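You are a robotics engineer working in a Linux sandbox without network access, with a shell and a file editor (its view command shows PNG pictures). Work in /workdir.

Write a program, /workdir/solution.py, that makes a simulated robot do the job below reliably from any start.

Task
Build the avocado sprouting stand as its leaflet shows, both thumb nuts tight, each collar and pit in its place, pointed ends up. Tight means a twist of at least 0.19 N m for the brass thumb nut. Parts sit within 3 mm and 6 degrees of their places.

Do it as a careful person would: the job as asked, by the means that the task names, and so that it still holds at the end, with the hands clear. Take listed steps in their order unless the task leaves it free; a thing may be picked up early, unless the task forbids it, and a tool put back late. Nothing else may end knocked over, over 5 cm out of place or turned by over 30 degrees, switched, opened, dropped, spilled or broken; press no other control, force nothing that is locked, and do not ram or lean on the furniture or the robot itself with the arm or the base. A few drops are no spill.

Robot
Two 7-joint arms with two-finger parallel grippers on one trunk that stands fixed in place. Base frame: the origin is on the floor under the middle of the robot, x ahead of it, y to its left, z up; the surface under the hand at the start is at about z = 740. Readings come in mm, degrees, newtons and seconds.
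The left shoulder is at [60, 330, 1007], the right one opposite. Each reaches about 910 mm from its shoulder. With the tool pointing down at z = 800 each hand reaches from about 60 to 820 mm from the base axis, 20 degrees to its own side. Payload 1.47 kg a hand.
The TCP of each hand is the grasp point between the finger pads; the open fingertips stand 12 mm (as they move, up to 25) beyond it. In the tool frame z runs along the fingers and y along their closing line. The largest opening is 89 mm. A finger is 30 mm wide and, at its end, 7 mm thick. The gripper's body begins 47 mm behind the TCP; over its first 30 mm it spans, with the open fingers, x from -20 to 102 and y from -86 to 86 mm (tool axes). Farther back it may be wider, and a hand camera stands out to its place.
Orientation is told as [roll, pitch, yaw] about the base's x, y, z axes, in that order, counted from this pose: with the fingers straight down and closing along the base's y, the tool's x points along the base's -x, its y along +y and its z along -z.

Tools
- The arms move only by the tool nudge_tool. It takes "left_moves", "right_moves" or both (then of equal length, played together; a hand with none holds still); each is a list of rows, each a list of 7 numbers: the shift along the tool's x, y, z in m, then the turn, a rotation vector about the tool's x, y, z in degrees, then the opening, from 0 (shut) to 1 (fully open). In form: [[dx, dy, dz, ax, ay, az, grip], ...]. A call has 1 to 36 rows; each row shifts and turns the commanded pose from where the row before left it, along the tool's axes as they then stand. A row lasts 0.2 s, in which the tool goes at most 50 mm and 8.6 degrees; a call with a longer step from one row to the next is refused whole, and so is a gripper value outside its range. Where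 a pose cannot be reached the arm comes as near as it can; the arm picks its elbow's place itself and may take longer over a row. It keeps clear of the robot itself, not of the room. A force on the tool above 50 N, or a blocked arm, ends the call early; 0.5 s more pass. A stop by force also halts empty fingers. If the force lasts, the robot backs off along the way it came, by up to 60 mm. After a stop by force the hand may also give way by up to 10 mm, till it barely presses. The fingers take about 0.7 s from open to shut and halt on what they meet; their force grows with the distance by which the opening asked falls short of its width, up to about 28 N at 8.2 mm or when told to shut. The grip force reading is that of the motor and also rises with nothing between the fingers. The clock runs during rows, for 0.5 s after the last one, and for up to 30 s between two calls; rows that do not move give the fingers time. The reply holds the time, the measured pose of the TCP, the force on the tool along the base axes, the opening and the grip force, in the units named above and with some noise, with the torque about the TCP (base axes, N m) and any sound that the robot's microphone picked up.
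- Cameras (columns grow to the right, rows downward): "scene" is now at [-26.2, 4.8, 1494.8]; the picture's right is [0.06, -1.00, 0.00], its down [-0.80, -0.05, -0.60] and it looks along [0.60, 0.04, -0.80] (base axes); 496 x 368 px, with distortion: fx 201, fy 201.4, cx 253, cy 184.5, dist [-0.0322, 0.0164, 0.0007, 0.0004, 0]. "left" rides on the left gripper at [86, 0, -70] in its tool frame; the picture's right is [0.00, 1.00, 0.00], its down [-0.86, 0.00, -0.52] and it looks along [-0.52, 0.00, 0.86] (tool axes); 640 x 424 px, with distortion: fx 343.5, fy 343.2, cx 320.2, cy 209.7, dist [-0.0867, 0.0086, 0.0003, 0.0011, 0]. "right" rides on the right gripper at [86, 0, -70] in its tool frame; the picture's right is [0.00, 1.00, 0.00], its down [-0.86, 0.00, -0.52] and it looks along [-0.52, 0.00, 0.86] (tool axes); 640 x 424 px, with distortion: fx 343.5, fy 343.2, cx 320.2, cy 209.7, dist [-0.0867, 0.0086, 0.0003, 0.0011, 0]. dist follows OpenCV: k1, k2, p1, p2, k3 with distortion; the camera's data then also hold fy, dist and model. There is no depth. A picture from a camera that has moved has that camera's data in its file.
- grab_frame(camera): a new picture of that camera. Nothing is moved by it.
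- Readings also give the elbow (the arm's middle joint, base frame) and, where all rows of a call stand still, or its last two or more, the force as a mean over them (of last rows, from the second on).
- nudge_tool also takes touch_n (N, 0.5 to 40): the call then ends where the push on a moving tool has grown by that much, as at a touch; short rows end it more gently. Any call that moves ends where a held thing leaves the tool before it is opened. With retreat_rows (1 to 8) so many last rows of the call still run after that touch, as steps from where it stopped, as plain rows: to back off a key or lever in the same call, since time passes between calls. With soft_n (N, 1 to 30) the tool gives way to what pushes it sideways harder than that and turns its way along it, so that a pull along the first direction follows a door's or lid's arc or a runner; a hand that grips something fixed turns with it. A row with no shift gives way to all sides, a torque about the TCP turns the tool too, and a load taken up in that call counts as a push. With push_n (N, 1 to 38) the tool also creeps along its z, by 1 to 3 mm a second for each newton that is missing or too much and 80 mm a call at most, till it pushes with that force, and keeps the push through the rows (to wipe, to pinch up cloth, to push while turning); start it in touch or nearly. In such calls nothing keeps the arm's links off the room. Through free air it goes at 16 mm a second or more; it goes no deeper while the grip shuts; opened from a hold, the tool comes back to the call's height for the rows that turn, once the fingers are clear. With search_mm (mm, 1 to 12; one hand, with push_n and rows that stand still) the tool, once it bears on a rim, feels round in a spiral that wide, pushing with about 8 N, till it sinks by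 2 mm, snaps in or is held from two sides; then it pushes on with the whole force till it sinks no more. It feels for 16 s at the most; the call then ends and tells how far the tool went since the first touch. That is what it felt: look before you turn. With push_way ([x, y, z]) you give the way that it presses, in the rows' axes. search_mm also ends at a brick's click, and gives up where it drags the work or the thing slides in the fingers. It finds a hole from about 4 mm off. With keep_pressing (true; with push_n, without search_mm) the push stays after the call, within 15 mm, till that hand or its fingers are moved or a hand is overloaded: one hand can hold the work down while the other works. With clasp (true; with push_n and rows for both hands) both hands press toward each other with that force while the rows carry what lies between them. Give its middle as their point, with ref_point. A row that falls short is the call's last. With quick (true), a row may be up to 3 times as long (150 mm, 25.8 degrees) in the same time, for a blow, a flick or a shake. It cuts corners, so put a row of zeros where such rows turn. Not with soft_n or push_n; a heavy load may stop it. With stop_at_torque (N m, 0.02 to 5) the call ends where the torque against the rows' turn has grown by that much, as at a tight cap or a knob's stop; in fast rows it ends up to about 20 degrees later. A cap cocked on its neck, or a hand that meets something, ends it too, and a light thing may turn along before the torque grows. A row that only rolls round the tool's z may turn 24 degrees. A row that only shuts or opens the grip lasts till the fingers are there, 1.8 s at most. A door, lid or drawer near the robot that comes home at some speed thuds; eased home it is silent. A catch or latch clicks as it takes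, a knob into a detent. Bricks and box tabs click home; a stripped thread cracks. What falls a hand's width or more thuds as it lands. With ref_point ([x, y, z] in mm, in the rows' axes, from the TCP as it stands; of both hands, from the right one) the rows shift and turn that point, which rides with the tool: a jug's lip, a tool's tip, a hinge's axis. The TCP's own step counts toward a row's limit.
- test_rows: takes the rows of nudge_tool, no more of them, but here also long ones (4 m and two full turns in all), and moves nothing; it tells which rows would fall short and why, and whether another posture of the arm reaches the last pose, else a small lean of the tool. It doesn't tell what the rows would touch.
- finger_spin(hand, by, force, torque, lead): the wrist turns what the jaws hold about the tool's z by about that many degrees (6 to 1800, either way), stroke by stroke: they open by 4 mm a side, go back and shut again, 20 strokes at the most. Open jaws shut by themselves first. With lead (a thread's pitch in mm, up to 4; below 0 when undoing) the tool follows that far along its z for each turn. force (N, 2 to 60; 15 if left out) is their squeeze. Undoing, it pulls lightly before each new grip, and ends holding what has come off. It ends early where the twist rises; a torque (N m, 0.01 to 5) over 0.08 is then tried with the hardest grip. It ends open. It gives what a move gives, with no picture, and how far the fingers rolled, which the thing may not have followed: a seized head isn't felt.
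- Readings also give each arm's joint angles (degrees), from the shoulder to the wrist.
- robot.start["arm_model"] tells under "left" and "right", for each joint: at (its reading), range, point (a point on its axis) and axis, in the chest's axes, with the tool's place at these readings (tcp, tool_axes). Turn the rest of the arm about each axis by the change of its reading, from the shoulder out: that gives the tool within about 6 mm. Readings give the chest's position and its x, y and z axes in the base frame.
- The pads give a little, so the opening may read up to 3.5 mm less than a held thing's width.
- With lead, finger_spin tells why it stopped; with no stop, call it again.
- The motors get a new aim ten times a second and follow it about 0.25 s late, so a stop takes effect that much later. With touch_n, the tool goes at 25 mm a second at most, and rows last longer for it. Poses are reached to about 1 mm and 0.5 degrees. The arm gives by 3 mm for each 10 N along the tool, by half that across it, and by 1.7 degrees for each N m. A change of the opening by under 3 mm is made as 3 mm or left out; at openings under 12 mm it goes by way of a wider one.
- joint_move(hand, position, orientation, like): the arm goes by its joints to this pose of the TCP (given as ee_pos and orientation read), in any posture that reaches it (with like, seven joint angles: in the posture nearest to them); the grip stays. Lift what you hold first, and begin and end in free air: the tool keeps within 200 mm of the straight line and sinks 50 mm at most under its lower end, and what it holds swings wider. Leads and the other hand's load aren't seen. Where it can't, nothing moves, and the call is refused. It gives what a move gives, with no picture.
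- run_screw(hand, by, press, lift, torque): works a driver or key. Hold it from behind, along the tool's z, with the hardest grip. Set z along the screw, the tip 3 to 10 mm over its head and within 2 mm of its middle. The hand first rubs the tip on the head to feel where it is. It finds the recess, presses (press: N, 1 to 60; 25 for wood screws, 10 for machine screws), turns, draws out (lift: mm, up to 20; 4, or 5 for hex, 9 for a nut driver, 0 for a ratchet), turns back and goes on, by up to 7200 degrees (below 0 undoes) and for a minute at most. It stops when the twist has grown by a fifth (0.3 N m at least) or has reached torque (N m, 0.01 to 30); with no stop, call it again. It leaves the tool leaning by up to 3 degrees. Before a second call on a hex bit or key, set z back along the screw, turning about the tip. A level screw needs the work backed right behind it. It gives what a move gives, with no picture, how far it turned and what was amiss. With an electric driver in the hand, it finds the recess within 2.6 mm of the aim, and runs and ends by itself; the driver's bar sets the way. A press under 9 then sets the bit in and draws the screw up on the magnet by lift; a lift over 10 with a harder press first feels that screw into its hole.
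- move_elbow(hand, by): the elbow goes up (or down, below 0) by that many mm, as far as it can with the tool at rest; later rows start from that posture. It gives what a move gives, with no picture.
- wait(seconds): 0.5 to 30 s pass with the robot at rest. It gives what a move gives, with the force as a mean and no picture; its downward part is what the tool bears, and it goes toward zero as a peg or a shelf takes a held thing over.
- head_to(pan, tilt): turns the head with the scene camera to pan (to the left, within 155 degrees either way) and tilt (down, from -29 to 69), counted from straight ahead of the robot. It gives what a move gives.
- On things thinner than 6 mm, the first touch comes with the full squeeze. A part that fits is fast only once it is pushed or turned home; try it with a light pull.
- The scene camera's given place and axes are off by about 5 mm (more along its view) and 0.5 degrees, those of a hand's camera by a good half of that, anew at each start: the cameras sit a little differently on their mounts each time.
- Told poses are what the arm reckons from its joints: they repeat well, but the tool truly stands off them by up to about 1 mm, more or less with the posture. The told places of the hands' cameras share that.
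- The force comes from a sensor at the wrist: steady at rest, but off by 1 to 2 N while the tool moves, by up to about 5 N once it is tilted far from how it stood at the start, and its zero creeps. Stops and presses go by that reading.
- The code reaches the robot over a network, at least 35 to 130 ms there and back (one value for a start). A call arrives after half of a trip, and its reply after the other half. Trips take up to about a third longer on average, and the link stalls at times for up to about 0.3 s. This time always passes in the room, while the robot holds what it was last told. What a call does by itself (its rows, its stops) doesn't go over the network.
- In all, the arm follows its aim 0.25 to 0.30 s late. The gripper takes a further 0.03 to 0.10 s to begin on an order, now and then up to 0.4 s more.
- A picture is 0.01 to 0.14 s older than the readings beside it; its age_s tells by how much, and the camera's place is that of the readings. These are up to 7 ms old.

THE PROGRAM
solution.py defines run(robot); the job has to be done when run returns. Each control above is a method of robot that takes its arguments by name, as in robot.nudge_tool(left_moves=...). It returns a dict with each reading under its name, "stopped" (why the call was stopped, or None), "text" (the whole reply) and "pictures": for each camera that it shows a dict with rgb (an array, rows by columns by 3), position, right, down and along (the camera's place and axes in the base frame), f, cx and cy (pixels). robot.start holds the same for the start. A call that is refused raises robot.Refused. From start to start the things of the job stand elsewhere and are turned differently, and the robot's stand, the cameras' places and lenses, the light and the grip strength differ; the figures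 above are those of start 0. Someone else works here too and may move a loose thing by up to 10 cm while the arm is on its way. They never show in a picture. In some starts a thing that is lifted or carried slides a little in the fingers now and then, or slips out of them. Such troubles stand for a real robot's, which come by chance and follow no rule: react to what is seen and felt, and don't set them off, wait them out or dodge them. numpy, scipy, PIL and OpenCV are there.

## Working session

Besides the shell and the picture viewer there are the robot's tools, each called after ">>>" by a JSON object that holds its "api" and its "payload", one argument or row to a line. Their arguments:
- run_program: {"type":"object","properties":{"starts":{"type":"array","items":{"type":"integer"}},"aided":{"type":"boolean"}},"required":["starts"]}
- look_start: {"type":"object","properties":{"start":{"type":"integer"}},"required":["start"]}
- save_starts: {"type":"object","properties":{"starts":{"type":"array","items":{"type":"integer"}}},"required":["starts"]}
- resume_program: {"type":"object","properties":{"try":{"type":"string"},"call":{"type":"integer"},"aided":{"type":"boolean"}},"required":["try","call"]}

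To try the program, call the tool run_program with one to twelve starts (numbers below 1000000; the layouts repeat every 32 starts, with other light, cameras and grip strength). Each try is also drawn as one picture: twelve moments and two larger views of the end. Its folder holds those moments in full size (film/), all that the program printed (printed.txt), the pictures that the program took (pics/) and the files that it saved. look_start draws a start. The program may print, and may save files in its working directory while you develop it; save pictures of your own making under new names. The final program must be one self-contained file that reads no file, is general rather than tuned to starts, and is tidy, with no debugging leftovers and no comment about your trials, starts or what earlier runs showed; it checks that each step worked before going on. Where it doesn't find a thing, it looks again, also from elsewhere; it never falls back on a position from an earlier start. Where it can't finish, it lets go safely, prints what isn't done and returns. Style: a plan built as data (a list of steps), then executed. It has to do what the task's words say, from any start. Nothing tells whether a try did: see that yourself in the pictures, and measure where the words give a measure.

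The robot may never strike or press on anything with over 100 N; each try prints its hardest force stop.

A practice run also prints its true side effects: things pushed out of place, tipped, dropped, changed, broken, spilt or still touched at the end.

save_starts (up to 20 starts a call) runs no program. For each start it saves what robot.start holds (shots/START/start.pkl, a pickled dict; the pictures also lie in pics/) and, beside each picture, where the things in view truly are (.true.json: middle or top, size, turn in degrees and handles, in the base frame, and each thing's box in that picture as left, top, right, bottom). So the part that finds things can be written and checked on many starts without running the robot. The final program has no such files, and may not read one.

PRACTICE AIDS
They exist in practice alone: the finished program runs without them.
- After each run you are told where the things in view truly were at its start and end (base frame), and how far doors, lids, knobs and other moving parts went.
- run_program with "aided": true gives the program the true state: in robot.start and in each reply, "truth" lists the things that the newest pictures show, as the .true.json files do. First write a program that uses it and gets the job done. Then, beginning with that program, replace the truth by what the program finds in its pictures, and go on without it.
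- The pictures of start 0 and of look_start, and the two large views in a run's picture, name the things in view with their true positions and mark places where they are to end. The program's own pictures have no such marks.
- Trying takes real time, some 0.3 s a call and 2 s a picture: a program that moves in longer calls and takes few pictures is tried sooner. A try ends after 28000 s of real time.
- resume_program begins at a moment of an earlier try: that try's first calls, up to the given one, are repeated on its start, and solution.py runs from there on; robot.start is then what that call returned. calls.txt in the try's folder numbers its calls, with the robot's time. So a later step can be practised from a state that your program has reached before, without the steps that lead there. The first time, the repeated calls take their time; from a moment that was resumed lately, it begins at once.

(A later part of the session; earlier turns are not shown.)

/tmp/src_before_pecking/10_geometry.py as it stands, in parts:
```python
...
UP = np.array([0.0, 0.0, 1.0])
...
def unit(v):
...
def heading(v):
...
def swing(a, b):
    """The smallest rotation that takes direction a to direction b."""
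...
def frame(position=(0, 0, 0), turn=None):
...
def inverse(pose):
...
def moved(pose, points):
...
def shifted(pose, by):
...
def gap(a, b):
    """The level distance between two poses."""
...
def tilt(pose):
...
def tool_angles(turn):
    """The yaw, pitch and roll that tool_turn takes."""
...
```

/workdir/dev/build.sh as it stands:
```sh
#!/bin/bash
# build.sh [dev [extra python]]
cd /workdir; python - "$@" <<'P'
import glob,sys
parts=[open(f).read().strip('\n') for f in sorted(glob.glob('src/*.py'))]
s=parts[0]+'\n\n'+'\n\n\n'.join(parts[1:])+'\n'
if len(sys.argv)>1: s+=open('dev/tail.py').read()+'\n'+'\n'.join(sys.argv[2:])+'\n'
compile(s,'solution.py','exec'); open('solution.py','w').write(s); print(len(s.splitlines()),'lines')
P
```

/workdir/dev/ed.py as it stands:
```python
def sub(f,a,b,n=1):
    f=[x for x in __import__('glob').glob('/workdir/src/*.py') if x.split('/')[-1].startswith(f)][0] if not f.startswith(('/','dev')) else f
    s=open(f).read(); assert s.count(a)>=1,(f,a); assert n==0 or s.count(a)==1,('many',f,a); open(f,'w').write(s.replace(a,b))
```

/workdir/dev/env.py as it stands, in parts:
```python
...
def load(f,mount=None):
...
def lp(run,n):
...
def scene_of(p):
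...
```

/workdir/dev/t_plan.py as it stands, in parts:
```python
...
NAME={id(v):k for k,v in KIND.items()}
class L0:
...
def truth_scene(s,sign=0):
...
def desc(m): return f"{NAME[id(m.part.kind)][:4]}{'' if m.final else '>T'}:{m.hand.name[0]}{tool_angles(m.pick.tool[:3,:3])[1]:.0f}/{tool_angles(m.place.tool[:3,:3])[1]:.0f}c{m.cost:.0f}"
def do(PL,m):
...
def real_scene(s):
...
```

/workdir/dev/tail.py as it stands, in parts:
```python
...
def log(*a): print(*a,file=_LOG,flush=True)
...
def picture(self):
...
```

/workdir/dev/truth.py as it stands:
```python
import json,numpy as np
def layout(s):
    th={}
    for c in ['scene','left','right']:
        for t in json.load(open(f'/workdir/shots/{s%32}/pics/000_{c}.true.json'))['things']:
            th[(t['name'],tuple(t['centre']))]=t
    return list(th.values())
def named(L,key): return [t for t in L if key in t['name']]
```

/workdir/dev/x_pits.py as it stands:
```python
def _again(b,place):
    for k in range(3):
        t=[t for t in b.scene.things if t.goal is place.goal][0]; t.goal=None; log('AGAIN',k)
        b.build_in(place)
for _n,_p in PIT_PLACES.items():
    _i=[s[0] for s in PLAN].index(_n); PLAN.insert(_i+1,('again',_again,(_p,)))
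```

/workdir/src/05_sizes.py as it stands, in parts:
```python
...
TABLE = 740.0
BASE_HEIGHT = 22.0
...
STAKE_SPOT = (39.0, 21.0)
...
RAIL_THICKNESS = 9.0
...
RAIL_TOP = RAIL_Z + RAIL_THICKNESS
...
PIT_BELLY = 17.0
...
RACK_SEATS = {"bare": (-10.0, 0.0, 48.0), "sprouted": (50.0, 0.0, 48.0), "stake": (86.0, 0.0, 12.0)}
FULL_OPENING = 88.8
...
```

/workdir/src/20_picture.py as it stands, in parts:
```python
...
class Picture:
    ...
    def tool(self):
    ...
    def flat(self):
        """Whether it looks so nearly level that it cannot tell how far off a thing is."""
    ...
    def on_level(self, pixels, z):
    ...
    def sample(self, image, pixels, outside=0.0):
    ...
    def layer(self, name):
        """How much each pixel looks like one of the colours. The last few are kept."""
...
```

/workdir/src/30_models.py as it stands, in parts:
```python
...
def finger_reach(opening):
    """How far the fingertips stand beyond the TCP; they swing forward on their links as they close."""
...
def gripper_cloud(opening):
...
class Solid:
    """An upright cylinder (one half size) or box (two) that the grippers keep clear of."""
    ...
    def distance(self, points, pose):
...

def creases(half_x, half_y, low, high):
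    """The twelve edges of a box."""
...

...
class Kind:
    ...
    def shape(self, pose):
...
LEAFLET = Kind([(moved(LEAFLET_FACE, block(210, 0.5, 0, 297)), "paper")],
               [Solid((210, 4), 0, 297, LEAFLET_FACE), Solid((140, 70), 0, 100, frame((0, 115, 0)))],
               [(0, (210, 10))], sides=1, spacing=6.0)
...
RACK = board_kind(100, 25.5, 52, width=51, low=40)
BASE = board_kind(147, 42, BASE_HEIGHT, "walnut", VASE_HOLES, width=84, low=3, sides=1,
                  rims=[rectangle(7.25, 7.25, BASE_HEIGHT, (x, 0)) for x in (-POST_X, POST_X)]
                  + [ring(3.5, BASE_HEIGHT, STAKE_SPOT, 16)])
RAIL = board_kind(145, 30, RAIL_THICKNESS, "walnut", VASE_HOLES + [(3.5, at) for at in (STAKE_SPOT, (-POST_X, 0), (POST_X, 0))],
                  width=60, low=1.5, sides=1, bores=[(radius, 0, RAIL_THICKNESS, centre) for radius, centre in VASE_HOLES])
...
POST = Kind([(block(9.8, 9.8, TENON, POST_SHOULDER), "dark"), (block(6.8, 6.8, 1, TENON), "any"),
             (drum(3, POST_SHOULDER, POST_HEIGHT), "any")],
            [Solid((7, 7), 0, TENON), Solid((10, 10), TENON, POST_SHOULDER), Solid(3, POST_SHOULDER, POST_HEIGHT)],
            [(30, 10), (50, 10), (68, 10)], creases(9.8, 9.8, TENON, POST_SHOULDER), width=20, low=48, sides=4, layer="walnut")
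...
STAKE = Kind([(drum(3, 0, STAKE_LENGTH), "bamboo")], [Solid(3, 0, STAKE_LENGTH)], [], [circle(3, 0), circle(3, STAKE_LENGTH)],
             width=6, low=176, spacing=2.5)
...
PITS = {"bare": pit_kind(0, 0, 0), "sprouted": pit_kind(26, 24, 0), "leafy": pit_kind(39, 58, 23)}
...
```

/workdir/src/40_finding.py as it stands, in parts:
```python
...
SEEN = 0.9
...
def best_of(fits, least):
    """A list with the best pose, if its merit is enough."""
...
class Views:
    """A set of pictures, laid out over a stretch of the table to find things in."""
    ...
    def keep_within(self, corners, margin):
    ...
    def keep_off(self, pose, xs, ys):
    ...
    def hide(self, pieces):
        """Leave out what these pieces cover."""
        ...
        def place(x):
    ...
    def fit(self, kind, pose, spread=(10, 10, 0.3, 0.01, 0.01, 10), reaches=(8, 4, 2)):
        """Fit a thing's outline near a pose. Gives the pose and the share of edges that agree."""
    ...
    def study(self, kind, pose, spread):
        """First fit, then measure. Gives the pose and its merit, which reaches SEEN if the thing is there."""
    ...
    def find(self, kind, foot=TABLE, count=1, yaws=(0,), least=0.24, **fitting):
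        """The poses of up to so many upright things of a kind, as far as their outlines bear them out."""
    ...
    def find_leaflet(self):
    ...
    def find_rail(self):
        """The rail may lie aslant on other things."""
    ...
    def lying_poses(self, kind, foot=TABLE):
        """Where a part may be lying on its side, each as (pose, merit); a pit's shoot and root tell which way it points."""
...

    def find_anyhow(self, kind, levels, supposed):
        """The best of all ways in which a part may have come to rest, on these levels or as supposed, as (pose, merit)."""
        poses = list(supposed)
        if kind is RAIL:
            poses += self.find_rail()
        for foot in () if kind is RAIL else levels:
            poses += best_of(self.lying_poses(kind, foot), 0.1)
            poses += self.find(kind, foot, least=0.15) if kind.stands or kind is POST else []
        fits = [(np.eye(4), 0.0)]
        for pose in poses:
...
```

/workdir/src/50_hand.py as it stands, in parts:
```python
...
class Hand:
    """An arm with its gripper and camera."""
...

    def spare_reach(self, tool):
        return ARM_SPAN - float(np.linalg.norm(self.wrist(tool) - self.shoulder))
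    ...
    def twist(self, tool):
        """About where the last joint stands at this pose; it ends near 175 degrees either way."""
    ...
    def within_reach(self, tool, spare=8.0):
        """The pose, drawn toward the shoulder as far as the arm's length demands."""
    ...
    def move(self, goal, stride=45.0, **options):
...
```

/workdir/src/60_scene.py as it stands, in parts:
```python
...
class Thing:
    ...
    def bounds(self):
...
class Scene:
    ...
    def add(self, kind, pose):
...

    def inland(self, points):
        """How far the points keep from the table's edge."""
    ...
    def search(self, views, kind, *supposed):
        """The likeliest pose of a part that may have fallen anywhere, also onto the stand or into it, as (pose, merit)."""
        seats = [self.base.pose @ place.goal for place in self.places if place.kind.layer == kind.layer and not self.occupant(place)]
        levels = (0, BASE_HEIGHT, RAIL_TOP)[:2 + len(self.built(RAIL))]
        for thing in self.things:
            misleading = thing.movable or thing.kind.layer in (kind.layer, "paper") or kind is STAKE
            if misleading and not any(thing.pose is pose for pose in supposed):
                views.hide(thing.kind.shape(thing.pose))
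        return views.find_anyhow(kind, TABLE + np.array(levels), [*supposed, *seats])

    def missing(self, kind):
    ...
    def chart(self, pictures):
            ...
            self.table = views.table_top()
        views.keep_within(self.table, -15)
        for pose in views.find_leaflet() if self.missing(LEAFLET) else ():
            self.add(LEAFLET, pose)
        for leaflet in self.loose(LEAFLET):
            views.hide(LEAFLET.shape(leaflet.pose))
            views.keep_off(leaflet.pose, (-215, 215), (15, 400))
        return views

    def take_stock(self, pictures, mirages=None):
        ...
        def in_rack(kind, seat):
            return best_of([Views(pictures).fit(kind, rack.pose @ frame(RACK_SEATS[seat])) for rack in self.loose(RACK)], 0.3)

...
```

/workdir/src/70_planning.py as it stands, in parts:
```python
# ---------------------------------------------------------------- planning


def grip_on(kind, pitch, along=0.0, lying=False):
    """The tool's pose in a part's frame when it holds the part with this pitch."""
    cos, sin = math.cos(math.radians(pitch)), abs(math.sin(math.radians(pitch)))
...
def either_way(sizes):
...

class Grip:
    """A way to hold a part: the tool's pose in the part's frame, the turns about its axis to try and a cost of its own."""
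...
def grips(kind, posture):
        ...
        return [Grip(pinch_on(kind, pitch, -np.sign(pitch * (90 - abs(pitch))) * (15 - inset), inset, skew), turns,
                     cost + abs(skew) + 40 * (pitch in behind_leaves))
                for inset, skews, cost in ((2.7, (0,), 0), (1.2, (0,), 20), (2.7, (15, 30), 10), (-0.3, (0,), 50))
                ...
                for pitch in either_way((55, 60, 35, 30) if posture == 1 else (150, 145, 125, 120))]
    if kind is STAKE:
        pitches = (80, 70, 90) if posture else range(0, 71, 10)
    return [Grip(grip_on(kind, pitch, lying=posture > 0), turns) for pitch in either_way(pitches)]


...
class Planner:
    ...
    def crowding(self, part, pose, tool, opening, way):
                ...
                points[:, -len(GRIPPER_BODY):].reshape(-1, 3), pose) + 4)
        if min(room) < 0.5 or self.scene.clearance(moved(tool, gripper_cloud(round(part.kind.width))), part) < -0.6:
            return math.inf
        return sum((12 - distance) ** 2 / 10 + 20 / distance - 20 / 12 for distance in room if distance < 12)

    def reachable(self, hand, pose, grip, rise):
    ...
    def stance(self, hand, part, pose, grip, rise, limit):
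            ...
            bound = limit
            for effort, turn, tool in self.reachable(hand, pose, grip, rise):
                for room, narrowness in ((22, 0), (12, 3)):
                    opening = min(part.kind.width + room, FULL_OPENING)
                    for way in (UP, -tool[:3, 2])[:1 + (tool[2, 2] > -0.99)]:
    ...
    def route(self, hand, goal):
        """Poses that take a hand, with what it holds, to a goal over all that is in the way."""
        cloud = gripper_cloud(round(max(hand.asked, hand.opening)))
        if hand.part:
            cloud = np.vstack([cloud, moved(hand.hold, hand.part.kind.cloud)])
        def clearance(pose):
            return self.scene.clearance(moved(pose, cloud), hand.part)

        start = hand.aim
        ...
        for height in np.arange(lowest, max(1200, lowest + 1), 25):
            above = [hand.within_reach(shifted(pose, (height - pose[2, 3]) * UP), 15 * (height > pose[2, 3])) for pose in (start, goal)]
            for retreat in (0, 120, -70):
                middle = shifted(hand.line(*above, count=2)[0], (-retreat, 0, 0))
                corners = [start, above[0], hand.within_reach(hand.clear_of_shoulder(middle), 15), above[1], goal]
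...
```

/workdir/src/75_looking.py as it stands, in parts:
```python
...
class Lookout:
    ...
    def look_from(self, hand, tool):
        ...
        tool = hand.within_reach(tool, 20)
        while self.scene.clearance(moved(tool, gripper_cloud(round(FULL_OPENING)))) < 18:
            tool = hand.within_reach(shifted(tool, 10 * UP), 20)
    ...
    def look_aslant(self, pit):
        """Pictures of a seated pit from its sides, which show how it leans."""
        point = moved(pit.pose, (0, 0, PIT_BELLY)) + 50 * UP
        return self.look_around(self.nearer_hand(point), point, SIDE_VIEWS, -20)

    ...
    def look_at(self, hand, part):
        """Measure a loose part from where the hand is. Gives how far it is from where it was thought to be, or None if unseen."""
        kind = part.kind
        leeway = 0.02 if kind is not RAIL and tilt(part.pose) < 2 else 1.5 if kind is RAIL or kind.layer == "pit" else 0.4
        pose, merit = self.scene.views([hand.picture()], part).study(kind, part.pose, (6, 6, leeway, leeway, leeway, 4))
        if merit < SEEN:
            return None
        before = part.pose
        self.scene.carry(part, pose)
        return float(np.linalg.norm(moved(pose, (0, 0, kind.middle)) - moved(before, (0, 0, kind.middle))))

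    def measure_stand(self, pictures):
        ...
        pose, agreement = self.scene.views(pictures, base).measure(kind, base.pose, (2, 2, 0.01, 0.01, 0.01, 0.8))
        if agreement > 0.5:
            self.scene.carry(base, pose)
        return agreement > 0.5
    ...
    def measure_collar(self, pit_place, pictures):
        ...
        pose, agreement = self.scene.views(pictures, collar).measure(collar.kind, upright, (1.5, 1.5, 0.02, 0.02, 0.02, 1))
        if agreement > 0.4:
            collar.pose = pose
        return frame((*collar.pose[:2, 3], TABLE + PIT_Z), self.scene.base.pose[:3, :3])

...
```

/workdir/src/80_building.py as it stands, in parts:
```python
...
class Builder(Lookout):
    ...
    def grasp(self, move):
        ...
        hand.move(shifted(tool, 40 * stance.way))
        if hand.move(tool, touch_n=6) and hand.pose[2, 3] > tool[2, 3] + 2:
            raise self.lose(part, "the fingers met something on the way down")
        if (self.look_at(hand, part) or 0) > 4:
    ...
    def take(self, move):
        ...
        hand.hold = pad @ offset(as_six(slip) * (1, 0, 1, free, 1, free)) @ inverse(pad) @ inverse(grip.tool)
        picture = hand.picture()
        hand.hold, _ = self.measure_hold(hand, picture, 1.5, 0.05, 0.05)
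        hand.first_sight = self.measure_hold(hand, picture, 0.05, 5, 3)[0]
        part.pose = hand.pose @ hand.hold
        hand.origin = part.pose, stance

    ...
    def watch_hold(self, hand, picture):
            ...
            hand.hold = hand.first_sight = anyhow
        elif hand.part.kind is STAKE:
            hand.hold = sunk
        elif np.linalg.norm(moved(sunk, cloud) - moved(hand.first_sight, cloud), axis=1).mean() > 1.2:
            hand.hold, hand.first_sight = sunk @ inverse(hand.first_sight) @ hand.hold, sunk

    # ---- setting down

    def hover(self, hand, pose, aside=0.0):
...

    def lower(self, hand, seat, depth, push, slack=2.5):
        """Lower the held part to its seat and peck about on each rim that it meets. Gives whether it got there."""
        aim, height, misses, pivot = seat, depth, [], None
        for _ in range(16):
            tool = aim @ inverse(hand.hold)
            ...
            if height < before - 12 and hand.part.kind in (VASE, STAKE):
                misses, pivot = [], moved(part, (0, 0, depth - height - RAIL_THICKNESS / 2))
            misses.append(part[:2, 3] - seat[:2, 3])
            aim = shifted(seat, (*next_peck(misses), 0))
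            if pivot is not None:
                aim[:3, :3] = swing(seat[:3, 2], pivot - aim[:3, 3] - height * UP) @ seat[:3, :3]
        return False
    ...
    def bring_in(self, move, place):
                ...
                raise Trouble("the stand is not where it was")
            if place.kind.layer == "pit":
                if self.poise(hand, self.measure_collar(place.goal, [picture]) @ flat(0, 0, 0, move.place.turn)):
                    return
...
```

```bash
cd /workdir && python - <<'E'
exec(open('dev/ed.py').read())
# forearm
sub('30','''def creases(half_x''','''FOREARM = Solid((150, 78), -48, 48, frame((100, 0, 0)))


def creases(half_x''')
sub('50','''    def spare_reach(self, tool):''','''    def forearm(self, tool):
        """The wrist's pose, with x along the forearm as flat as that may lie."""
        wrist = self.wrist(tool)
        way = self.shoulder + 130 * UP - wrist
        return flat(*wrist, heading(way)) @ frame(turn=swing((1, 0, 0), (np.linalg.norm(way[:2]), 0, way[2])))

    def spare_reach(self, tool):''')
sub('60','''    def inland(self, points):''','''    def headroom(self, forearm):
        """How far a forearm at this pose keeps from all things."""
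        corners = moved(forearm, FOREARM.corners)
        least, most = corners.min(0) - 25, corners.max(0) + 25
        return min([25.0] + [FOREARM.distance(moved(thing.pose, thing.kind.cloud), forearm) for thing in self.things
                             if any((high > least).all() and (low < most).all() for low, high in thing.bounds())])

    def inland(self, points):''')
sub('60','''    def headroom(self, forearm):
        """How far a forearm at this pose keeps from all things."""''','''    def headroom(self, forearm, without=None):
        """How far a forearm at this pose keeps from all things."""''')
sub('60','''                             if any((high > least).all() and (low < most).all() for low, high in thing.bounds())])''','''                             if thing is not without and any((high > least).all() and (low < most).all() for low, high in thing.bounds())])''')
sub('70','''            for effort, turn, tool in self.reachable(hand, pose, grip, rise):
                for room''','''            for effort, turn, tool in self.reachable(hand, pose, grip, rise):
                effort += tightness([self.scene.headroom(hand.forearm(tool), part)]) if effort < bound - 0.5 else 0.0
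                for room''')
sub('70','''        if min(room) < 0.5 or self.scene.clearance(moved(tool, gripper_cloud(round(part.kind.width))), part) < -0.6:
            return math.inf
        return sum((12 - distance) ** 2 / 10 + 20 / distance - 20 / 12 for distance in room if distance < 12)
''','''        if min(room) < 0.5 or self.scene.clearance(moved(tool, gripper_cloud(round(part.kind.width))), part) < -0.6:
            return math.inf
        return tightness(room)
''')
sub('70','''class Grip:''','''def tightness(distances):
    """What it costs to pass things at these distances."""
    return sum((12 - room) ** 2 / 10 + 20 / room - 20 / 12 if room >= 0.5 else math.inf for room in distances if room < 12)


class Grip:''')
sub('70','''        cloud = gripper_cloud(round(max(hand.asked, hand.opening)))
''','''        cloud = np.vstack([gripper_cloud(width) for width in {round(hand.opening), round(hand.opening if hand.part else hand.asked)}])
''')
sub('70','''            return self.scene.clearance(moved(pose, cloud), hand.part)
''','''            return min(self.scene.clearance(moved(pose, cloud), hand.part), self.scene.headroom(hand.forearm(pose), hand.part) + 8)
''')
sub('75','''        while self.scene.clearance(moved(tool, gripper_cloud(round(FULL_OPENING)))) < 18:''','''        while min(self.scene.clearance(moved(tool, gripper_cloud(round(FULL_OPENING)))), self.scene.headroom(hand.forearm(tool))) < 18:''')
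sub('75','''        """Pictures of a seated pit from its sides, which show how it leans."""
        point = moved(pit.pose, (0, 0, PIT_BELLY)) + 50 * UP
''','''        """Pictures of a seated pit from its sides, which show how it leans. The fingers stay above any leaves."""
        point = moved(pit.pose, (0, 0, PIT_BELLY)) + (135 if pit.kind is PITS["leafy"] else 50) * UP
''')
# flat views
sub('75','''        kind = part.kind
        leeway = 0.02 if kind is not RAIL and tilt(part.pose) < 2 else 1.5 if kind is RAIL or kind.layer == "pit" else 0.4
        pose, merit = self.scene.views([hand.picture()], part).study(kind, part.pose, (6, 6, leeway, leeway, leeway, 4))
        if merit < SEEN:
            return None
        before = part.pose
        self.scene.carry(part, pose)
        return float(np.linalg.norm(moved(pose, (0, 0, kind.middle)) - moved(before, (0, 0, kind.middle))))
''','''        kind, picture = part.kind, hand.picture()
        leeway = 0.02 if kind is not RAIL and tilt(part.pose) < 2 else 1.5 if kind is RAIL or kind.layer == "pit" else 0.4
        pose, merit = self.scene.views([picture], part).study(kind, part.pose, (6, 6, leeway, leeway, leeway, 4))
        if merit < SEEN:
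            return None
        shift = float(np.linalg.norm(moved(pose, (0, 0, kind.middle)) - moved(part.pose, (0, 0, kind.middle))))
        if shift > 5 or not picture.flat:
            self.scene.carry(part, pose)
        return shift
''')
sub('75','''        if agreement > 0.5:
            self.scene.carry(base, pose)''','''        if agreement > 0.5 and (gap(pose, base.pose) > 5 or not pictures[0].flat):
            self.scene.carry(base, pose)''')
sub('75','''        if agreement > 0.4:
            collar.pose = pose''','''        if agreement > 0.4:
            depth = unit(pictures[0].pose[:3, 2] * (1, 1, 0)) * pictures[0].flat
            collar.pose = shifted(pose, depth * (depth @ (upright - pose)[:3, 3]))''')
sub('80','''        hand.hold, _ = self.measure_hold(hand, picture, 1.5, 0.05, 0.05)
        hand.first_sight = self.measure_hold(hand, picture, 0.05, 5, 3)[0]
''','''        if not picture.flat:
            hand.hold, _ = self.measure_hold(hand, picture, 1.5, 0.05, 0.05)
        hand.first_sight = self.measure_hold(hand, picture, 0.05, 5, 3)[0]
''')
sub('80','''        elif hand.part.kind is STAKE:
            hand.hold = sunk
''','')
sub('80','''    # ---- setting down
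''','''    def sight_tip(self, hand, picture, height=None):
        """Swing the held stake about the pads till its tip lies where it shows against the rail, at its height or a known one."""
        pose, pad = picture.tool @ hand.hold, (picture.tool @ hand.pad())[:3, 3]
        ahead = unit((picture.eye - pose[:3, 3]) * (1, 1, 0))
        along, across = np.arange(-30, 24, 0.25), np.arange(-6, 6.1, 0.25)
        pixels = picture.pixels(pose[:3, 3] + along[:, None, None] * ahead + across[:, None] * np.cross(ahead, UP))
        straw = picture.sample(picture.layer("straw"), pixels, -1.0)
        line = straw[:, len(across) // 2]
        end = int(np.argmax(line < 0.13))
        if end > 24 and straw[end - 24:end + 8].min() > -0.5:
            middle = round(np.average(np.arange(len(across)), weights=np.maximum(straw[end - 20] - 0.12, 0)))
            tip = picture.on_level(pixels[end - 8, middle], pose[2, 3] if height is None else height)
            top = moved(pose, (0, 0, (pad - pose[:3, 3]) @ pose[:3, 2]))
            hand.hold = inverse(picture.tool) @ frame(tip, swing(pose[:3, 2], top - tip) @ pose[:3, :3])

    # ---- setting down
''')
sub('80','''        picture = hand.picture()
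        self.watch_hold(hand, picture)
        return picture
''','''        picture = hand.picture()
        if hand.part.kind is not STAKE:
            self.watch_hold(hand, picture)
        return picture
''')
sub('80','''    def lower(self, hand, seat, depth, push, slack=2.5):
        """Lower the held part to its seat and peck about on each rim that it meets. Gives whether it got there."""
        aim, height, misses, pivot = seat, depth, [], None
''','''    def lower(self, hand, seat, depth, push, slack=2.5):
        """Lower the held part to its seat and peck about on each rim that it meets. Gives whether it got there."""
        aim, height, misses, pivot = seat, depth, [], None
''')
sub('80','''                misses, pivot = [], moved(part, (0, 0, depth - height - RAIL_THICKNESS / 2))
''','''                misses, pivot = [], moved(part, (0, 0, depth - height - RAIL_THICKNESS / 2))
            if hand.part.kind is STAKE and abs(part[2, 3] - TABLE - RAIL_TOP) < 12:
                self.sight_tip(hand, hand.picture(), TABLE + RAIL_TOP)
                part, height = hand.pose @ hand.hold, depth
''')
sub('80','''            if place.kind.layer == "pit":
                if self.poise''','''            if place.kind is STAKE:
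                self.sight_tip(hand, picture)
            if place.kind.layer == "pit":
                if self.poise''')
# grasp: arrival
sub('80','''        if hand.move(tool, touch_n=6) and hand.pose[2, 3] > tool[2, 3] + 2:
            raise self.lose(part, "the fingers met something on the way down")''','''        if hand.move(tool, touch_n=6) and hand.pose[2, 3] > tool[2, 3] + 2 or np.linalg.norm((hand.pose - tool)[:3, 3]) > 5:
            raise self.lose(part, "the hand met something on the way down")''')
# grips
sub('70','''    if kind is STAKE:
        pitches = (80, 70, 90) if posture else range(0, 71, 10)
    return''','''    if kind is STAKE:
        return [Grip(grip_on(kind, pitch, lying=posture > 0), turns, 50 * (pitch not in TIP_IN_VIEW))
                for pitch in either_way(range(30, 91, 10) if posture else range(0, 71, 10))]
    return''')
sub('70','''# ---------------------------------------------------------------- planning

''','''# ---------------------------------------------------------------- planning

TIP_IN_VIEW = (-20, -10, 0, 10, 20, 30, 40, 60)

''')
sub('70','''                     cost + abs(skew) + 40 * (pitch in behind_leaves))''','''                     cost + abs(skew) + 40 * (pitch in behind_leaves) + 5 * (pitch < 10))''')
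sub('60','''            return best_of([Views(pictures).fit(kind, rack.pose @ frame(RACK_SEATS[seat])) for rack in self.loose(RACK)], 0.3)''','''            seats = [frame((*moved(rack.pose, RACK_SEATS[seat])[:2], TABLE + RACK_SEATS[seat][2])) for rack in self.loose(RACK)]
            return best_of([Views(pictures).fit(kind, pose, (10, 10, 0.01, 0.01, 0.01, 10)) for pose in seats], 0.3)''')
E
cat dev/t_plan.py
```

```text
# t_plan.py layouts.. : plan whole job on truth scenes (both leafy directions)
exec(open('/workdir/dev/env.py').read())
NAME={id(v):k for k,v in KIND.items()}
class L0:
    reply={f'{h}_{k}':v for h,sg in(('left',1),('right',-1)) for k,v in (('ee_pos',[412,330*sg,1046]),('orientation',[0,31,180]),('gripper_width',88.8))}
def truth_scene(s,sign=0):
    L=layout(s); S=Scene(); S.table=np.array([[235,-590],[1000,-590],[1000,650],[235,650]],np.float32)
    for t in L:
        n=t['name']; x,y,z=t['centre']; F=flat(x,y,TABLE,t['yaw'])
        if n=='sprouting stand base': S.base=S.add(BASE,F)
        elif n=='stand post': S.add(POST,shifted(F,5*UP))
        elif n=='vase rail': S.add(RAIL,shifted(F,(z-744.5+1)*UP))
        elif n=='glass vase': S.add(VASE,F)
        elif 'collar' in n: S.add(COLLARS[n.split()[0]],F)
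        elif 'nut' in n: S.add(NUT,F)
        elif n=='rail rest': S.add(REST,F)
        elif n.startswith('bare'):
            R=S.add(RACK,F@frame((10,0,0))).pose
            for k,nm in((PITS['bare'],'bare'),(PITS['sprouted'],'sprouted'),(STAKE,'stake')): S.add(k,R@frame(RACK_SEATS[nm]))
        elif n.startswith('leafy'):
            d=compass(t['yaw']-90+180*sign); S.add(PITS['leafy'],frame(np.array([x,y,max(z,757.5)])-41*d,swing(UP,d)))
    P=[p.pose for p in S.loose(POST)]
    if len(P)==2: S.add(HOLDER,flat(*(P[0]+P[1])[:2,3]/2,TABLE,heading(P[1][:3,3]-P[0][:3,3])))
    for y in (0,60,120,180,-60,-120):
        T=flat(798,S.base.pose[1,3]+y,TABLE,-90)
        if S.clearance(moved(T,LEAFLET.cloud)+[0,0,10])>2: S.add(LEAFLET,T); break
    return S
def desc(m): return f"{NAME[id(m.part.kind)][:4]}{'' if m.final else '>T'}:{m.hand.name[0]}{tool_angles(m.pick.tool[:3,:3])[1]:.0f}/{tool_angles(m.place.tool[:3,:3])[1]:.0f}c{m.cost:.0f}"
def do(PL,m):
    if m.part.kind in (RACK,BASE):
        d=(m.goal-m.part.pose)[:2,3].round(); PL.scene.carry(m.part,m.goal); return str(d)
    h=m.hand; h.aim=shifted(m.pick.tool,PL.rise(m.part,m.part.pose)*UP); h.part=m.part; h.hold=inverse(m.grip.tool); h.asked=m.part.kind.width; L0.reply[h.name+'_gripper_width']=h.asked
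    try: PL.route(h,shifted(m.place.tool,PL.rise(m.part,m.goal)*UP)); r=''
    except Trouble: r='NOROUTE'
    h.part=None; m.part.pose=m.goal; return r
def plan(S,first=0,last=99,room=True,verbose=False):
    PL=Planner(S,[Hand(L0,'left',1),Hand(L0,'right',-1)]); out=[]; places=list(PARTS.values()); t0=time.time(); slow=0
    for _ in range(4*room):
        m=PL.room_making(places)
        if not m: break
        out.append('ROOM '+desc(m)+do(PL,m))
    for pl in places[first:last]:
        if not S.loose(pl.kind): out.append('no'+NAME[id(pl.kind)]); S.add(pl.kind,S.base.pose@pl.goal).goal=pl.goal; continue
        for _ in range(5):
            t1=time.time(); m=PL.next_move(S.loose(pl.kind),S.base.pose@pl.goal,pl.kind is NUT); slow=max(slow,time.time()-t1)
            if not m: out.append('FAIL '+NAME[id(pl.kind)]); p=S.loose(pl.kind)[0]; p.pose=S.base.pose@pl.goal; p.goal=pl.goal; break
            r=do(PL,m)
            if verbose or r or m.cost>45 or not m.final and m.part.kind is not NUT: out.append(desc(m)+r)
            if m.final: m.part.goal=pl.goal; break
            if tilt(m.goal)>45 and m.part.kind.height<30 or m.goal[2,3]>745 and m.part.kind.stands: m.part.pose=shifted(m.goal,-TURNING_ROOM*UP)
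        else: out.append('LOOP')
    return ' '.join(out)+' [%.0fs max %.0f]'%(time.time()-t0,slow)
def real_scene(s):
    for f in sorted(glob.glob('/workdir/runs/01[4-9]*/s00.pkl')+glob.glob('/workdir/runs/0[2-9]*/[rs]00.pkl')+glob.glob('/workdir/scenes/*/s00.pkl')):
        if int(f.split('start')[-1].split('/')[0])%32==s:
            d=pickle.load(open(f,'rb')); S=Scene(); S.table=d['table']
            for n,v in d['things']:
                t=S.add(KIND[n],v['pose'])
                if n=='BASE': S.base=t
            return S
if __name__=='__main__':
  for s in map(int,sys.argv[1:]):
        S=real_scene(s); print(s,'R' if S else 'T',plan(S or truth_scene(s,0)),flush=True)
```

```bash
cd /workdir && python - <<'E'
exec(open('dev/ed.py').read())
sub('80','''STAKE and abs(part[2, 3] - TABLE - RAIL_TOP) < 12:''','''STAKE and -2.5 < part[2, 3] - TABLE - RAIL_TOP < 12:''')
sub('40','''    def find_anyhow(self, kind, levels, supposed):
        """The best of all ways in which a part may have come to rest, on these levels or as supposed, as (pose, merit)."""
        poses = list(supposed)
        if kind is RAIL:
            poses += self.find_rail()
        for foot in () if kind is RAIL else levels:
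            poses += best_of(self.lying_poses(kind, foot), 0.1)
            poses += self.find(kind, foot, least=0.15) if kind.stands or kind is POST else []
        fits''','''    def resting_poses(self, kind, foot):
        """How a part may have come to rest on a level."""
        if kind is RAIL:
            return self.find_rail() if foot == TABLE else []
        return best_of(self.lying_poses(kind, foot), 0.1) + (self.find(kind, foot, least=0.15) if kind.stands or kind is POST else [])

    def likeliest(self, kind, poses):
        """The pose near one of these, or near its reverse, that the pictures bear out best, with its merit."""
        fits''')
sub('60','''        seats = [self.base.pose @ place.goal for place in self.places if place.kind.layer == kind.layer and not self.occupant(place)]
        levels = (0, BASE_HEIGHT, RAIL_TOP)[:2 + len(self.built(RAIL))]
''','''        seats = [self.base.pose @ place.goal for place in self.places if place.kind.layer == kind.layer and not self.occupant(place)]
''')
sub('60','''        return views.find_anyhow(kind, TABLE + np.array(levels), [*supposed, *seats])
''','''        self.keep_on_table(views)
        poses = [*supposed, *seats, *views.resting_poses(kind, TABLE)]
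        views.keep_within(moved(self.base.pose, BASE.solids[0].corners[:4])[:, :2], -5)
        for level in (BASE_HEIGHT, RAIL_TOP)[:1 + len(self.built(RAIL))]:
            poses += views.resting_poses(kind, TABLE + level)
        return views.likeliest(kind, poses)
''')
sub('60','''        views.keep_within(self.table, -15)
        for pose in views.find_leaflet() if self.missing(LEAFLET) else ():
            self.add(LEAFLET, pose)
        for leaflet in self.loose(LEAFLET):
            views.hide(LEAFLET.shape(leaflet.pose))
            views.keep_off(leaflet.pose, (-215, 215), (15, 400))
        return views
''','''        self.keep_on_table(views)
        for pose in views.find_leaflet() if self.missing(LEAFLET) else ():
            self.add(LEAFLET, pose)
            self.keep_on_table(views)
        return views

    def keep_on_table(self, views):
        views.keep_within(self.table, -15)
        for leaflet in self.loose(LEAFLET):
            views.hide(LEAFLET.shape(leaflet.pose))
            views.keep_off(leaflet.pose, (-215, 215), (15, 400))
''')
sub('60','''thing.kind.layer in (kind.layer, "paper") or kind is STAKE''','''thing.kind.layer == kind.layer or kind is STAKE''')
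sub('dev/tail.py','''_lm=(''','''_st=Builder.sight_tip
def _sight(s,h,p,*a):
    a0=(p.tool@h.hold)[:3,3]; _st(s,h,p,*a); log(f'    tip p{p.n}',(p.tool@h.hold)[:3,3]-a0,'from hole',((p.tool@h.hold)[:3,3]-moved(s.scene.base.pose,(*STAKE_SPOT,RAIL_TOP))))
Builder.sight_tip=_sight
_lm=(''')
E
sed -i 's/_wrap(Builder,.measure_hold.,after/_wrap(Builder,"measure_hold",after/' dev/tail.py
python - <<'E'
exec(open('/workdir/dev/env.py').read())
print(BASE.solids[0].corners[:4])
for r,n in [('012_start2',203),('018_start101',229),('018_start104',181),('018_start107',133),('018_start97',133),('018_start98',125),('018_start98',126),('018_start98',127)]:
    p=lp(r,n)
    class H:
        hold=p.held[1]
        def pad(self):
            down = unit(-p.tool[2, :3] * (1, 0, 1))
            return frame((0, 0, finger_reach(6) - 10), np.array([np.cross((0, 1, 0), down), (0, 1, 0), down]).T)
    h=H(); a=p.tool@h.hold; Builder.sight_tip(None,h,p); b=p.tool@h.hold
    print(r,n,(b-a)[:3,3],moved(b,(0,0,100)),tilt(b),[(t['centre'],t['tilt']) for t in p.truth or [] if t['name'].startswith('bamboo')])
# search with the leaflet mirage
P=[lp('018_start101',n) for n in (105,106,107)]; S=scene_of(P[0]); S.places=list(PARTS.values()); S.table=pickle.load(open('runs/018_start101/s08.pkl','rb'))['table']
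w=[t for t in S.things if t.name=='white'][0]; t0=time.time(); T,m=S.search(S.views(P,w),w.kind,w.pose); print(T[:3,3],m,time.time()-t0)
E
(python dev/t_plan.py $(seq 0 15) > /tmp/p1.txt 2>&1 &) ; python dev/t_plan.py $(seq 16 31) > /tmp/p2.txt 2>&1; sleep 20; cat /tmp/p1.txt /tmp/p2.txt
```

```text
[[ 147.  -42.    0.]
 [ 147.   42.    0.]
 [-147.   42.    0.]
 [-147.  -42.    0.]]
012_start2 203 [ 0.09 -0.34  0.  ] [668.15 -47.96 936.04] 0.05900650776645071 []
018_start101 229 [1.26 0.73 0.  ] [658.19 -37.39 939.19] 0.19282501682028574 [([658.0, -38.0, 939.0], 0)]
018_start104 181 [2.27 3.92 0.  ] [671.59 -55.8  940.71] 1.4129587128700036 [([671.0, -56.0, 941.0], 1)]
018_start107 133 [-0.34 -0.09 -0.  ] [667.16 -11.95 938.62] 0.368781042323091 [([667.0, -13.0, 939.0], 0)]
018_start97 133 [-0.41 -0.63  0.  ] [652.99 -35.34 939.12] 0.2616898354354977 [([653.0, -36.0, 939.0], 0)]
018_start98 125 [-0.92 -0.63  0.  ] [667.16 -48.41 940.6 ] 0.21912163550726022 [([667.0, -49.0, 940.0], 0)]
018_start98 126 [-3.84 -6.15 -0.  ] [666.18 -51.63 940.06] 2.1601767712020914 [([666.0, -52.0, 940.0], 2)]
018_start98 127 [ -7.13 -11.76  -0.  ] [664.71 -54.08 940.22] 4.424097813967768 [([664.0, -54.0, 941.0], 4)]
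[ 825.85 -295.    741.1 ] 1.5879321451075592 3.5453314781188965
0 R leaf:r-24/70c66 [4s max 1]
1 R leaf>T:l7/10c86 leaf:r-30/60c58 [10s max 4]
2 R leaf:r-34/60c58 [5s max 1]
3 R ROOM leaf>T:l5/-5c138 leaf:l-30/60c58 STAK:l60/60c61 [15s max 1]
4 R ROOM RACK>T:r0/0c142[-40.   0.] ROOM leaf>T:r10/10c205 leaf:l-30/60c59 [78s max 1]
5 R leaf>T:l-9/-10c42 leaf:l-30/60c58 [6s max 1]
6 R leaf>T:r19/20c96 leaf:r-30/60c57 [12s max 7]
7 R noteal RACK>T:r-0/-0c23[-35.  20.] leaf>T:r13/20c93 leaf:l-30/60c60 [35s max 25]
8 R RACK>T:r-0/-0c26[ 0. 20.] leaf:r-26/70c75 [36s max 28]
9 R ROOM leaf>T:r-18/-10c142 leaf:r-30/60c58 [56s max 1]
10 R FAIL leafy [5s max 1]
11 R leaf:r-24/70c69 [5s max 1]
12 T leaf:r-30/60c61 STAK:r60/60c76NOROUTE [6s max 2]
16 R ROOM BASE>T:r15/15c50[20.  0.] NUT>T:l30/30c47 leaf:r-24/70c87 [9s max 4]
17 T leaf>T:r10/10c101 leaf:r-30/60c59 [12s max 6]
18 R nowhite RACK>T:r0/0c20[-20.   0.] leaf>T:r6/10c99 leaf:r-30/60c58 [101s max 91]
19 R leaf>T:r-3/-10c127 leaf:r-30/60c58 [26s max 21]
20 T ROOM NUT>T:l20/20c32 leaf:r-20/70c91 [9s max 5]
21 R noNUT leaf>T:r-15/-5c85 leaf:r-30/60c57 [9s max 5]
22 R nowhite leaf>T:r18/10c144 leaf:l-30/60c58 [11s max 7]
23 R ROOM leaf>T:l2/10c80 nowhite leaf:l30/-60c64 STAK:l60/60c67 [12s max 1]
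24 T ROOM teal>T:r20/20c29 leaf:r-30/60c63 [5s max 1]
25 T leaf>T:r10/10c81 leaf:r-30/60c58 [10s max 5]
26 T leaf:r-30/60c58 [4s max 1]
27 T whit>T:r10/10c53 leaf>T:r-10/-10c28 leaf:r-30/60c58 STAK:l70/70c136 [24s max 18]
28 T leaf:r20/-70c101 [9s max 5]
29 R leaf>T:r23/20c128 leaf:l-30/60c58 [13s max 8]
30 T ROOM BASE>T:l0/0c41[-35.  20.] whit>T:r30/30c103 bare:r40/40c46 spro:r30/30c77 leaf:l20/-70c76 FAIL STAKE [45s max 31]
31 T spro:l40/40c88 leaf>T:r4/10c124 leaf:l-30/60c59 [14s max 6]
```

```bash
cd /workdir && tail -n 3 /tmp/p1.txt; python - <<'E'
exec(open('dev/ed.py').read())
sub('70','''        return [Grip(grip_on(kind, pitch, lying=posture > 0), turns, 50 * (pitch not in TIP_IN_VIEW))
                for pitch in either_way(range(30, 91, 10) if posture else range(0, 71, 10))]''','''        return [Grip(grip_on(kind, pitch, lying=lying), turns, 10 * lying + 50 * (pitch not in TIP_IN_VIEW))
                for lying in (False, True)[posture > 0:] for pitch in either_way(range(30 * lying, 71, 10))]''')
E
cat > dev/t_stake.py <<'E'
import sys; sys.argv,A=sys.argv[:1],sys.argv[1:]
__name__='x'; exec(open('/workdir/dev/t_plan.py').read())
for s in map(int,A):
    S=real_scene(s) or truth_scene(s,0); places=list(PARTS.values()); PL=Planner(S,[Hand(L0,'left',1),Hand(L0,'right',-1)])
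    for _ in range(2):
        m=PL.room_making(places)
        if m and m.part.kind is BASE: do(PL,m)
    with S.filled(places[:-1]):
        st=S.loose(STAKE)[0]; print(s,'base',S.base.pose[:2,3],'stake',st.pose[:2,3],end=' ')
        for _ in range(2):
            m=PL.next_move([st],S.base.pose@places[-1].goal,False)
            if not m: print('FAIL'); break
            print(desc(m),m.goal[:2,3].round(),[(tool_angles(x.tool[:3,:3]).round(),round(m.hand.spare_reach(x.tool)),round(m.hand.twist(x.tool))) for x in (m.pick,m.place)],do(PL,m))
            if m.final: break
E
python dev/t_stake.py 3 12 23 27 30 28 31 2>&1 | cut -c1-260
```

```text
10 R FAIL leafy [5s max 1]
11 R leaf:r-24/70c69 [5s max 1]
12 T leaf:r-30/60c61 STAK:r60/60c76NOROUTE [6s max 2]
3 base [646.23  90.22] stake [ 727.97 -259.22] STAK:r40/40c53 [667.  51.] [(array([-172.,   40.,    0.]), 209, 3), (array([150.,  40.,  -0.]), 59, -77)] 
12 base [682.  60.] stake [ 739.35 -395.94] STAK:r40/40c46 [710.  26.] [(array([167.,  40.,  -0.]), 197, -10), (array([146.,  40.,   0.]), 35, -77)] NOROUTE
23 base [637.5   91.41] stake [ 716.12 -290.94] STAK:r40/40c53 [658.  52.] [(array([-172.,   40.,   -0.]), 223, 6), (array([149.,  40.,   0.]), 62, -78)] 
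27 base [646.  90.] stake [ 741. -281.] STAK:r40/40c53 [667.  51.] [(array([180.,  40.,  -0.]), 198, -6), (array([150.,  40.,   0.]), 60, -77)] 
30 base [681.36 145.  ] stake [ 751.35 -297.94] STAK>T:r60/-30c146 [ 480. -100.] [(array([-178.,   60.,   -0.]), 235, -1), (array([-90., -30.,   0.]), 23, 37)] 
STAK:l-30/60c65 [697. 104.] [(array([-90., -30.,   0.]), 290, 104), (array([93., 60.,  0.]), 96, -88)] 
28 base [634.  32.] stake [ 740.65 -320.94] STAK:r10/10c14 [656.  -7.] [(array([178.,  10.,  -0.]), 61, -3), (array([-119.,   10.,    0.]), 58, 35)] 
31 base [646. 190.] stake [ 741. -181.] STAK:l40/40c37 [667. 151.] [(array([150.,  40.,   0.]), 16, 9), (array([75., 40.,  0.]), 55, -104)] 
```

```bash
cd /workdir && cat /tmp/p1.txt | tail -n 3; cat > /tmp/d.py <<'E'
import sys; sys.argv=sys.argv[:1]
__name__='x'; exec(open('/workdir/dev/t_plan.py').read())
S=truth_scene(12,0); places=list(PARTS.values()); PL=Planner(S,[Hand(L0,'left',1),Hand(L0,'right',-1)])
print([(NAME[id(t.kind)],t.pose[:2,3]) for t in S.things if t.kind in (LEAFLET,BASE,RACK)],heading(S.base.pose[:,0]))
with S.filled(places[:-1]):
    st=S.loose(STAKE)[0]; m=PL.next_move([st],S.base.pose@places[-1].goal,False); h=m.hand
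    a=shifted(m.pick.tool,PL.rise(st,st.pose)*UP); b=shifted(m.place.tool,PL.rise(st,m.goal)*UP); print(a[:3,3],b[:3,3],h.spare_reach(b))
    cloud=np.vstack([gripper_cloud(6),moved(inverse(m.grip.tool),STAKE.cloud)])
    for dz in range(0,160,25):
        T=h.within_reach(shifted(b,dz*UP),15*(dz>0)); print(dz,T[:3,3],{NAME[id(k.kind)]:round(v) for k,v in S.distances(moved(T,cloud),st).items()},S.headroom(h.forearm(T),st))
E
python /tmp/d.py
```

```text
11 R leaf:r-24/70c69 [5s max 1]
12 T leaf:r-30/60c61 STAK:r60/60c76NOROUTE [6s max 2]
13 R ROOM BASE>T:l0/0c18[-40.   0.] RACK>T:r0/0c23[-20.   0.] leaf>T:r8/10c97 leaf:r-30/60c57 [93s max 23]
[('BASE', array([682.,  60.])), ('RACK', array([ 736.35, -309.99])), ('LEAFLET', array([798.,  60.]))] -79.0
[ 715.13 -390.35 1006.55] [ 689.45   39.62 1044.55] 9.813624087371636
0 [ 689.45   39.62 1044.55] {'RAIL': 11, 'VASE': 19, 'teal': 13, 'yellow': 14, 'sprouted': 24, 'leafy': 19} 25.0
25 [ 678.25   29.45 1069.55] {'VASE': 11, 'teal': 17, 'yellow': 1, 'sprouted': 25, 'leafy': 6} 25.0
50 [ 670.22   22.16 1094.55] {'teal': 25, 'yellow': 24, 'leafy': 0} 25.0
75 [ 661.27   14.03 1119.55] {'leafy': -3} 25.0
100 [ 651.11    4.8  1144.55] {'leafy': 0} 25.0
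125 [ 639.96   -5.32 1169.55] {'leafy': 10} 25.0
150 [ 627.64  -16.52 1194.55] {'leafy': 25} 25.0
```

```bash
cd /workdir && python - <<'E'
exec(open('dev/ed.py').read())
sub('70','''            above = [hand.within_reach(shifted(pose, (height - pose[2, 3]) * UP), 15 * (height > pose[2, 3])) for pose in (start, goal)]
            for retreat in (0, 120, -70):
''','''            for retreat, inward in ((0, 0), (120, 0), (-70, 0), (0, 45)):
                above = [hand.within_reach(shifted(pose, (-back, 0, height - pose[2, 3])), 15 * (height > pose[2, 3]))
                         for pose, back in ((start, 0), (goal, inward))]
''')
sub('dev/x_pits.py','range(3)','range(2)')
E
python dev/t_stake.py 12 | cut -c1-200; pkill -f t_plan.py; tail -n 2 /tmp/p1.txt; dev/build.sh dev "$(cat dev/x_pits.py)"; rm -rf runs/016_* runs/013_* runs/010_* runs/009_*; df -h /workdir | tail -1
```

```text
12 base [682.  60.] stake [ 739.35 -395.94] STAK:r40/40c46 [710.  26.] [(array([167.,  40.,  -0.]), 197, -10), (array([146.,  40.,   0.]), 35, -77)] 
13 R ROOM BASE>T:l0/0c18[-40.   0.] RACK>T:r0/0c23[-20.   0.] leaf>T:r8/10c97 leaf:r-30/60c57 [93s max 23]
14 R ROOM RACK>T:r0/0c36[ 20. -35.] leaf>T:r7/10c87 leaf:r-30/60c57 [74s max 5]
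2362 lines
/dev/vda        252G  5.5G   76G   7% /
```

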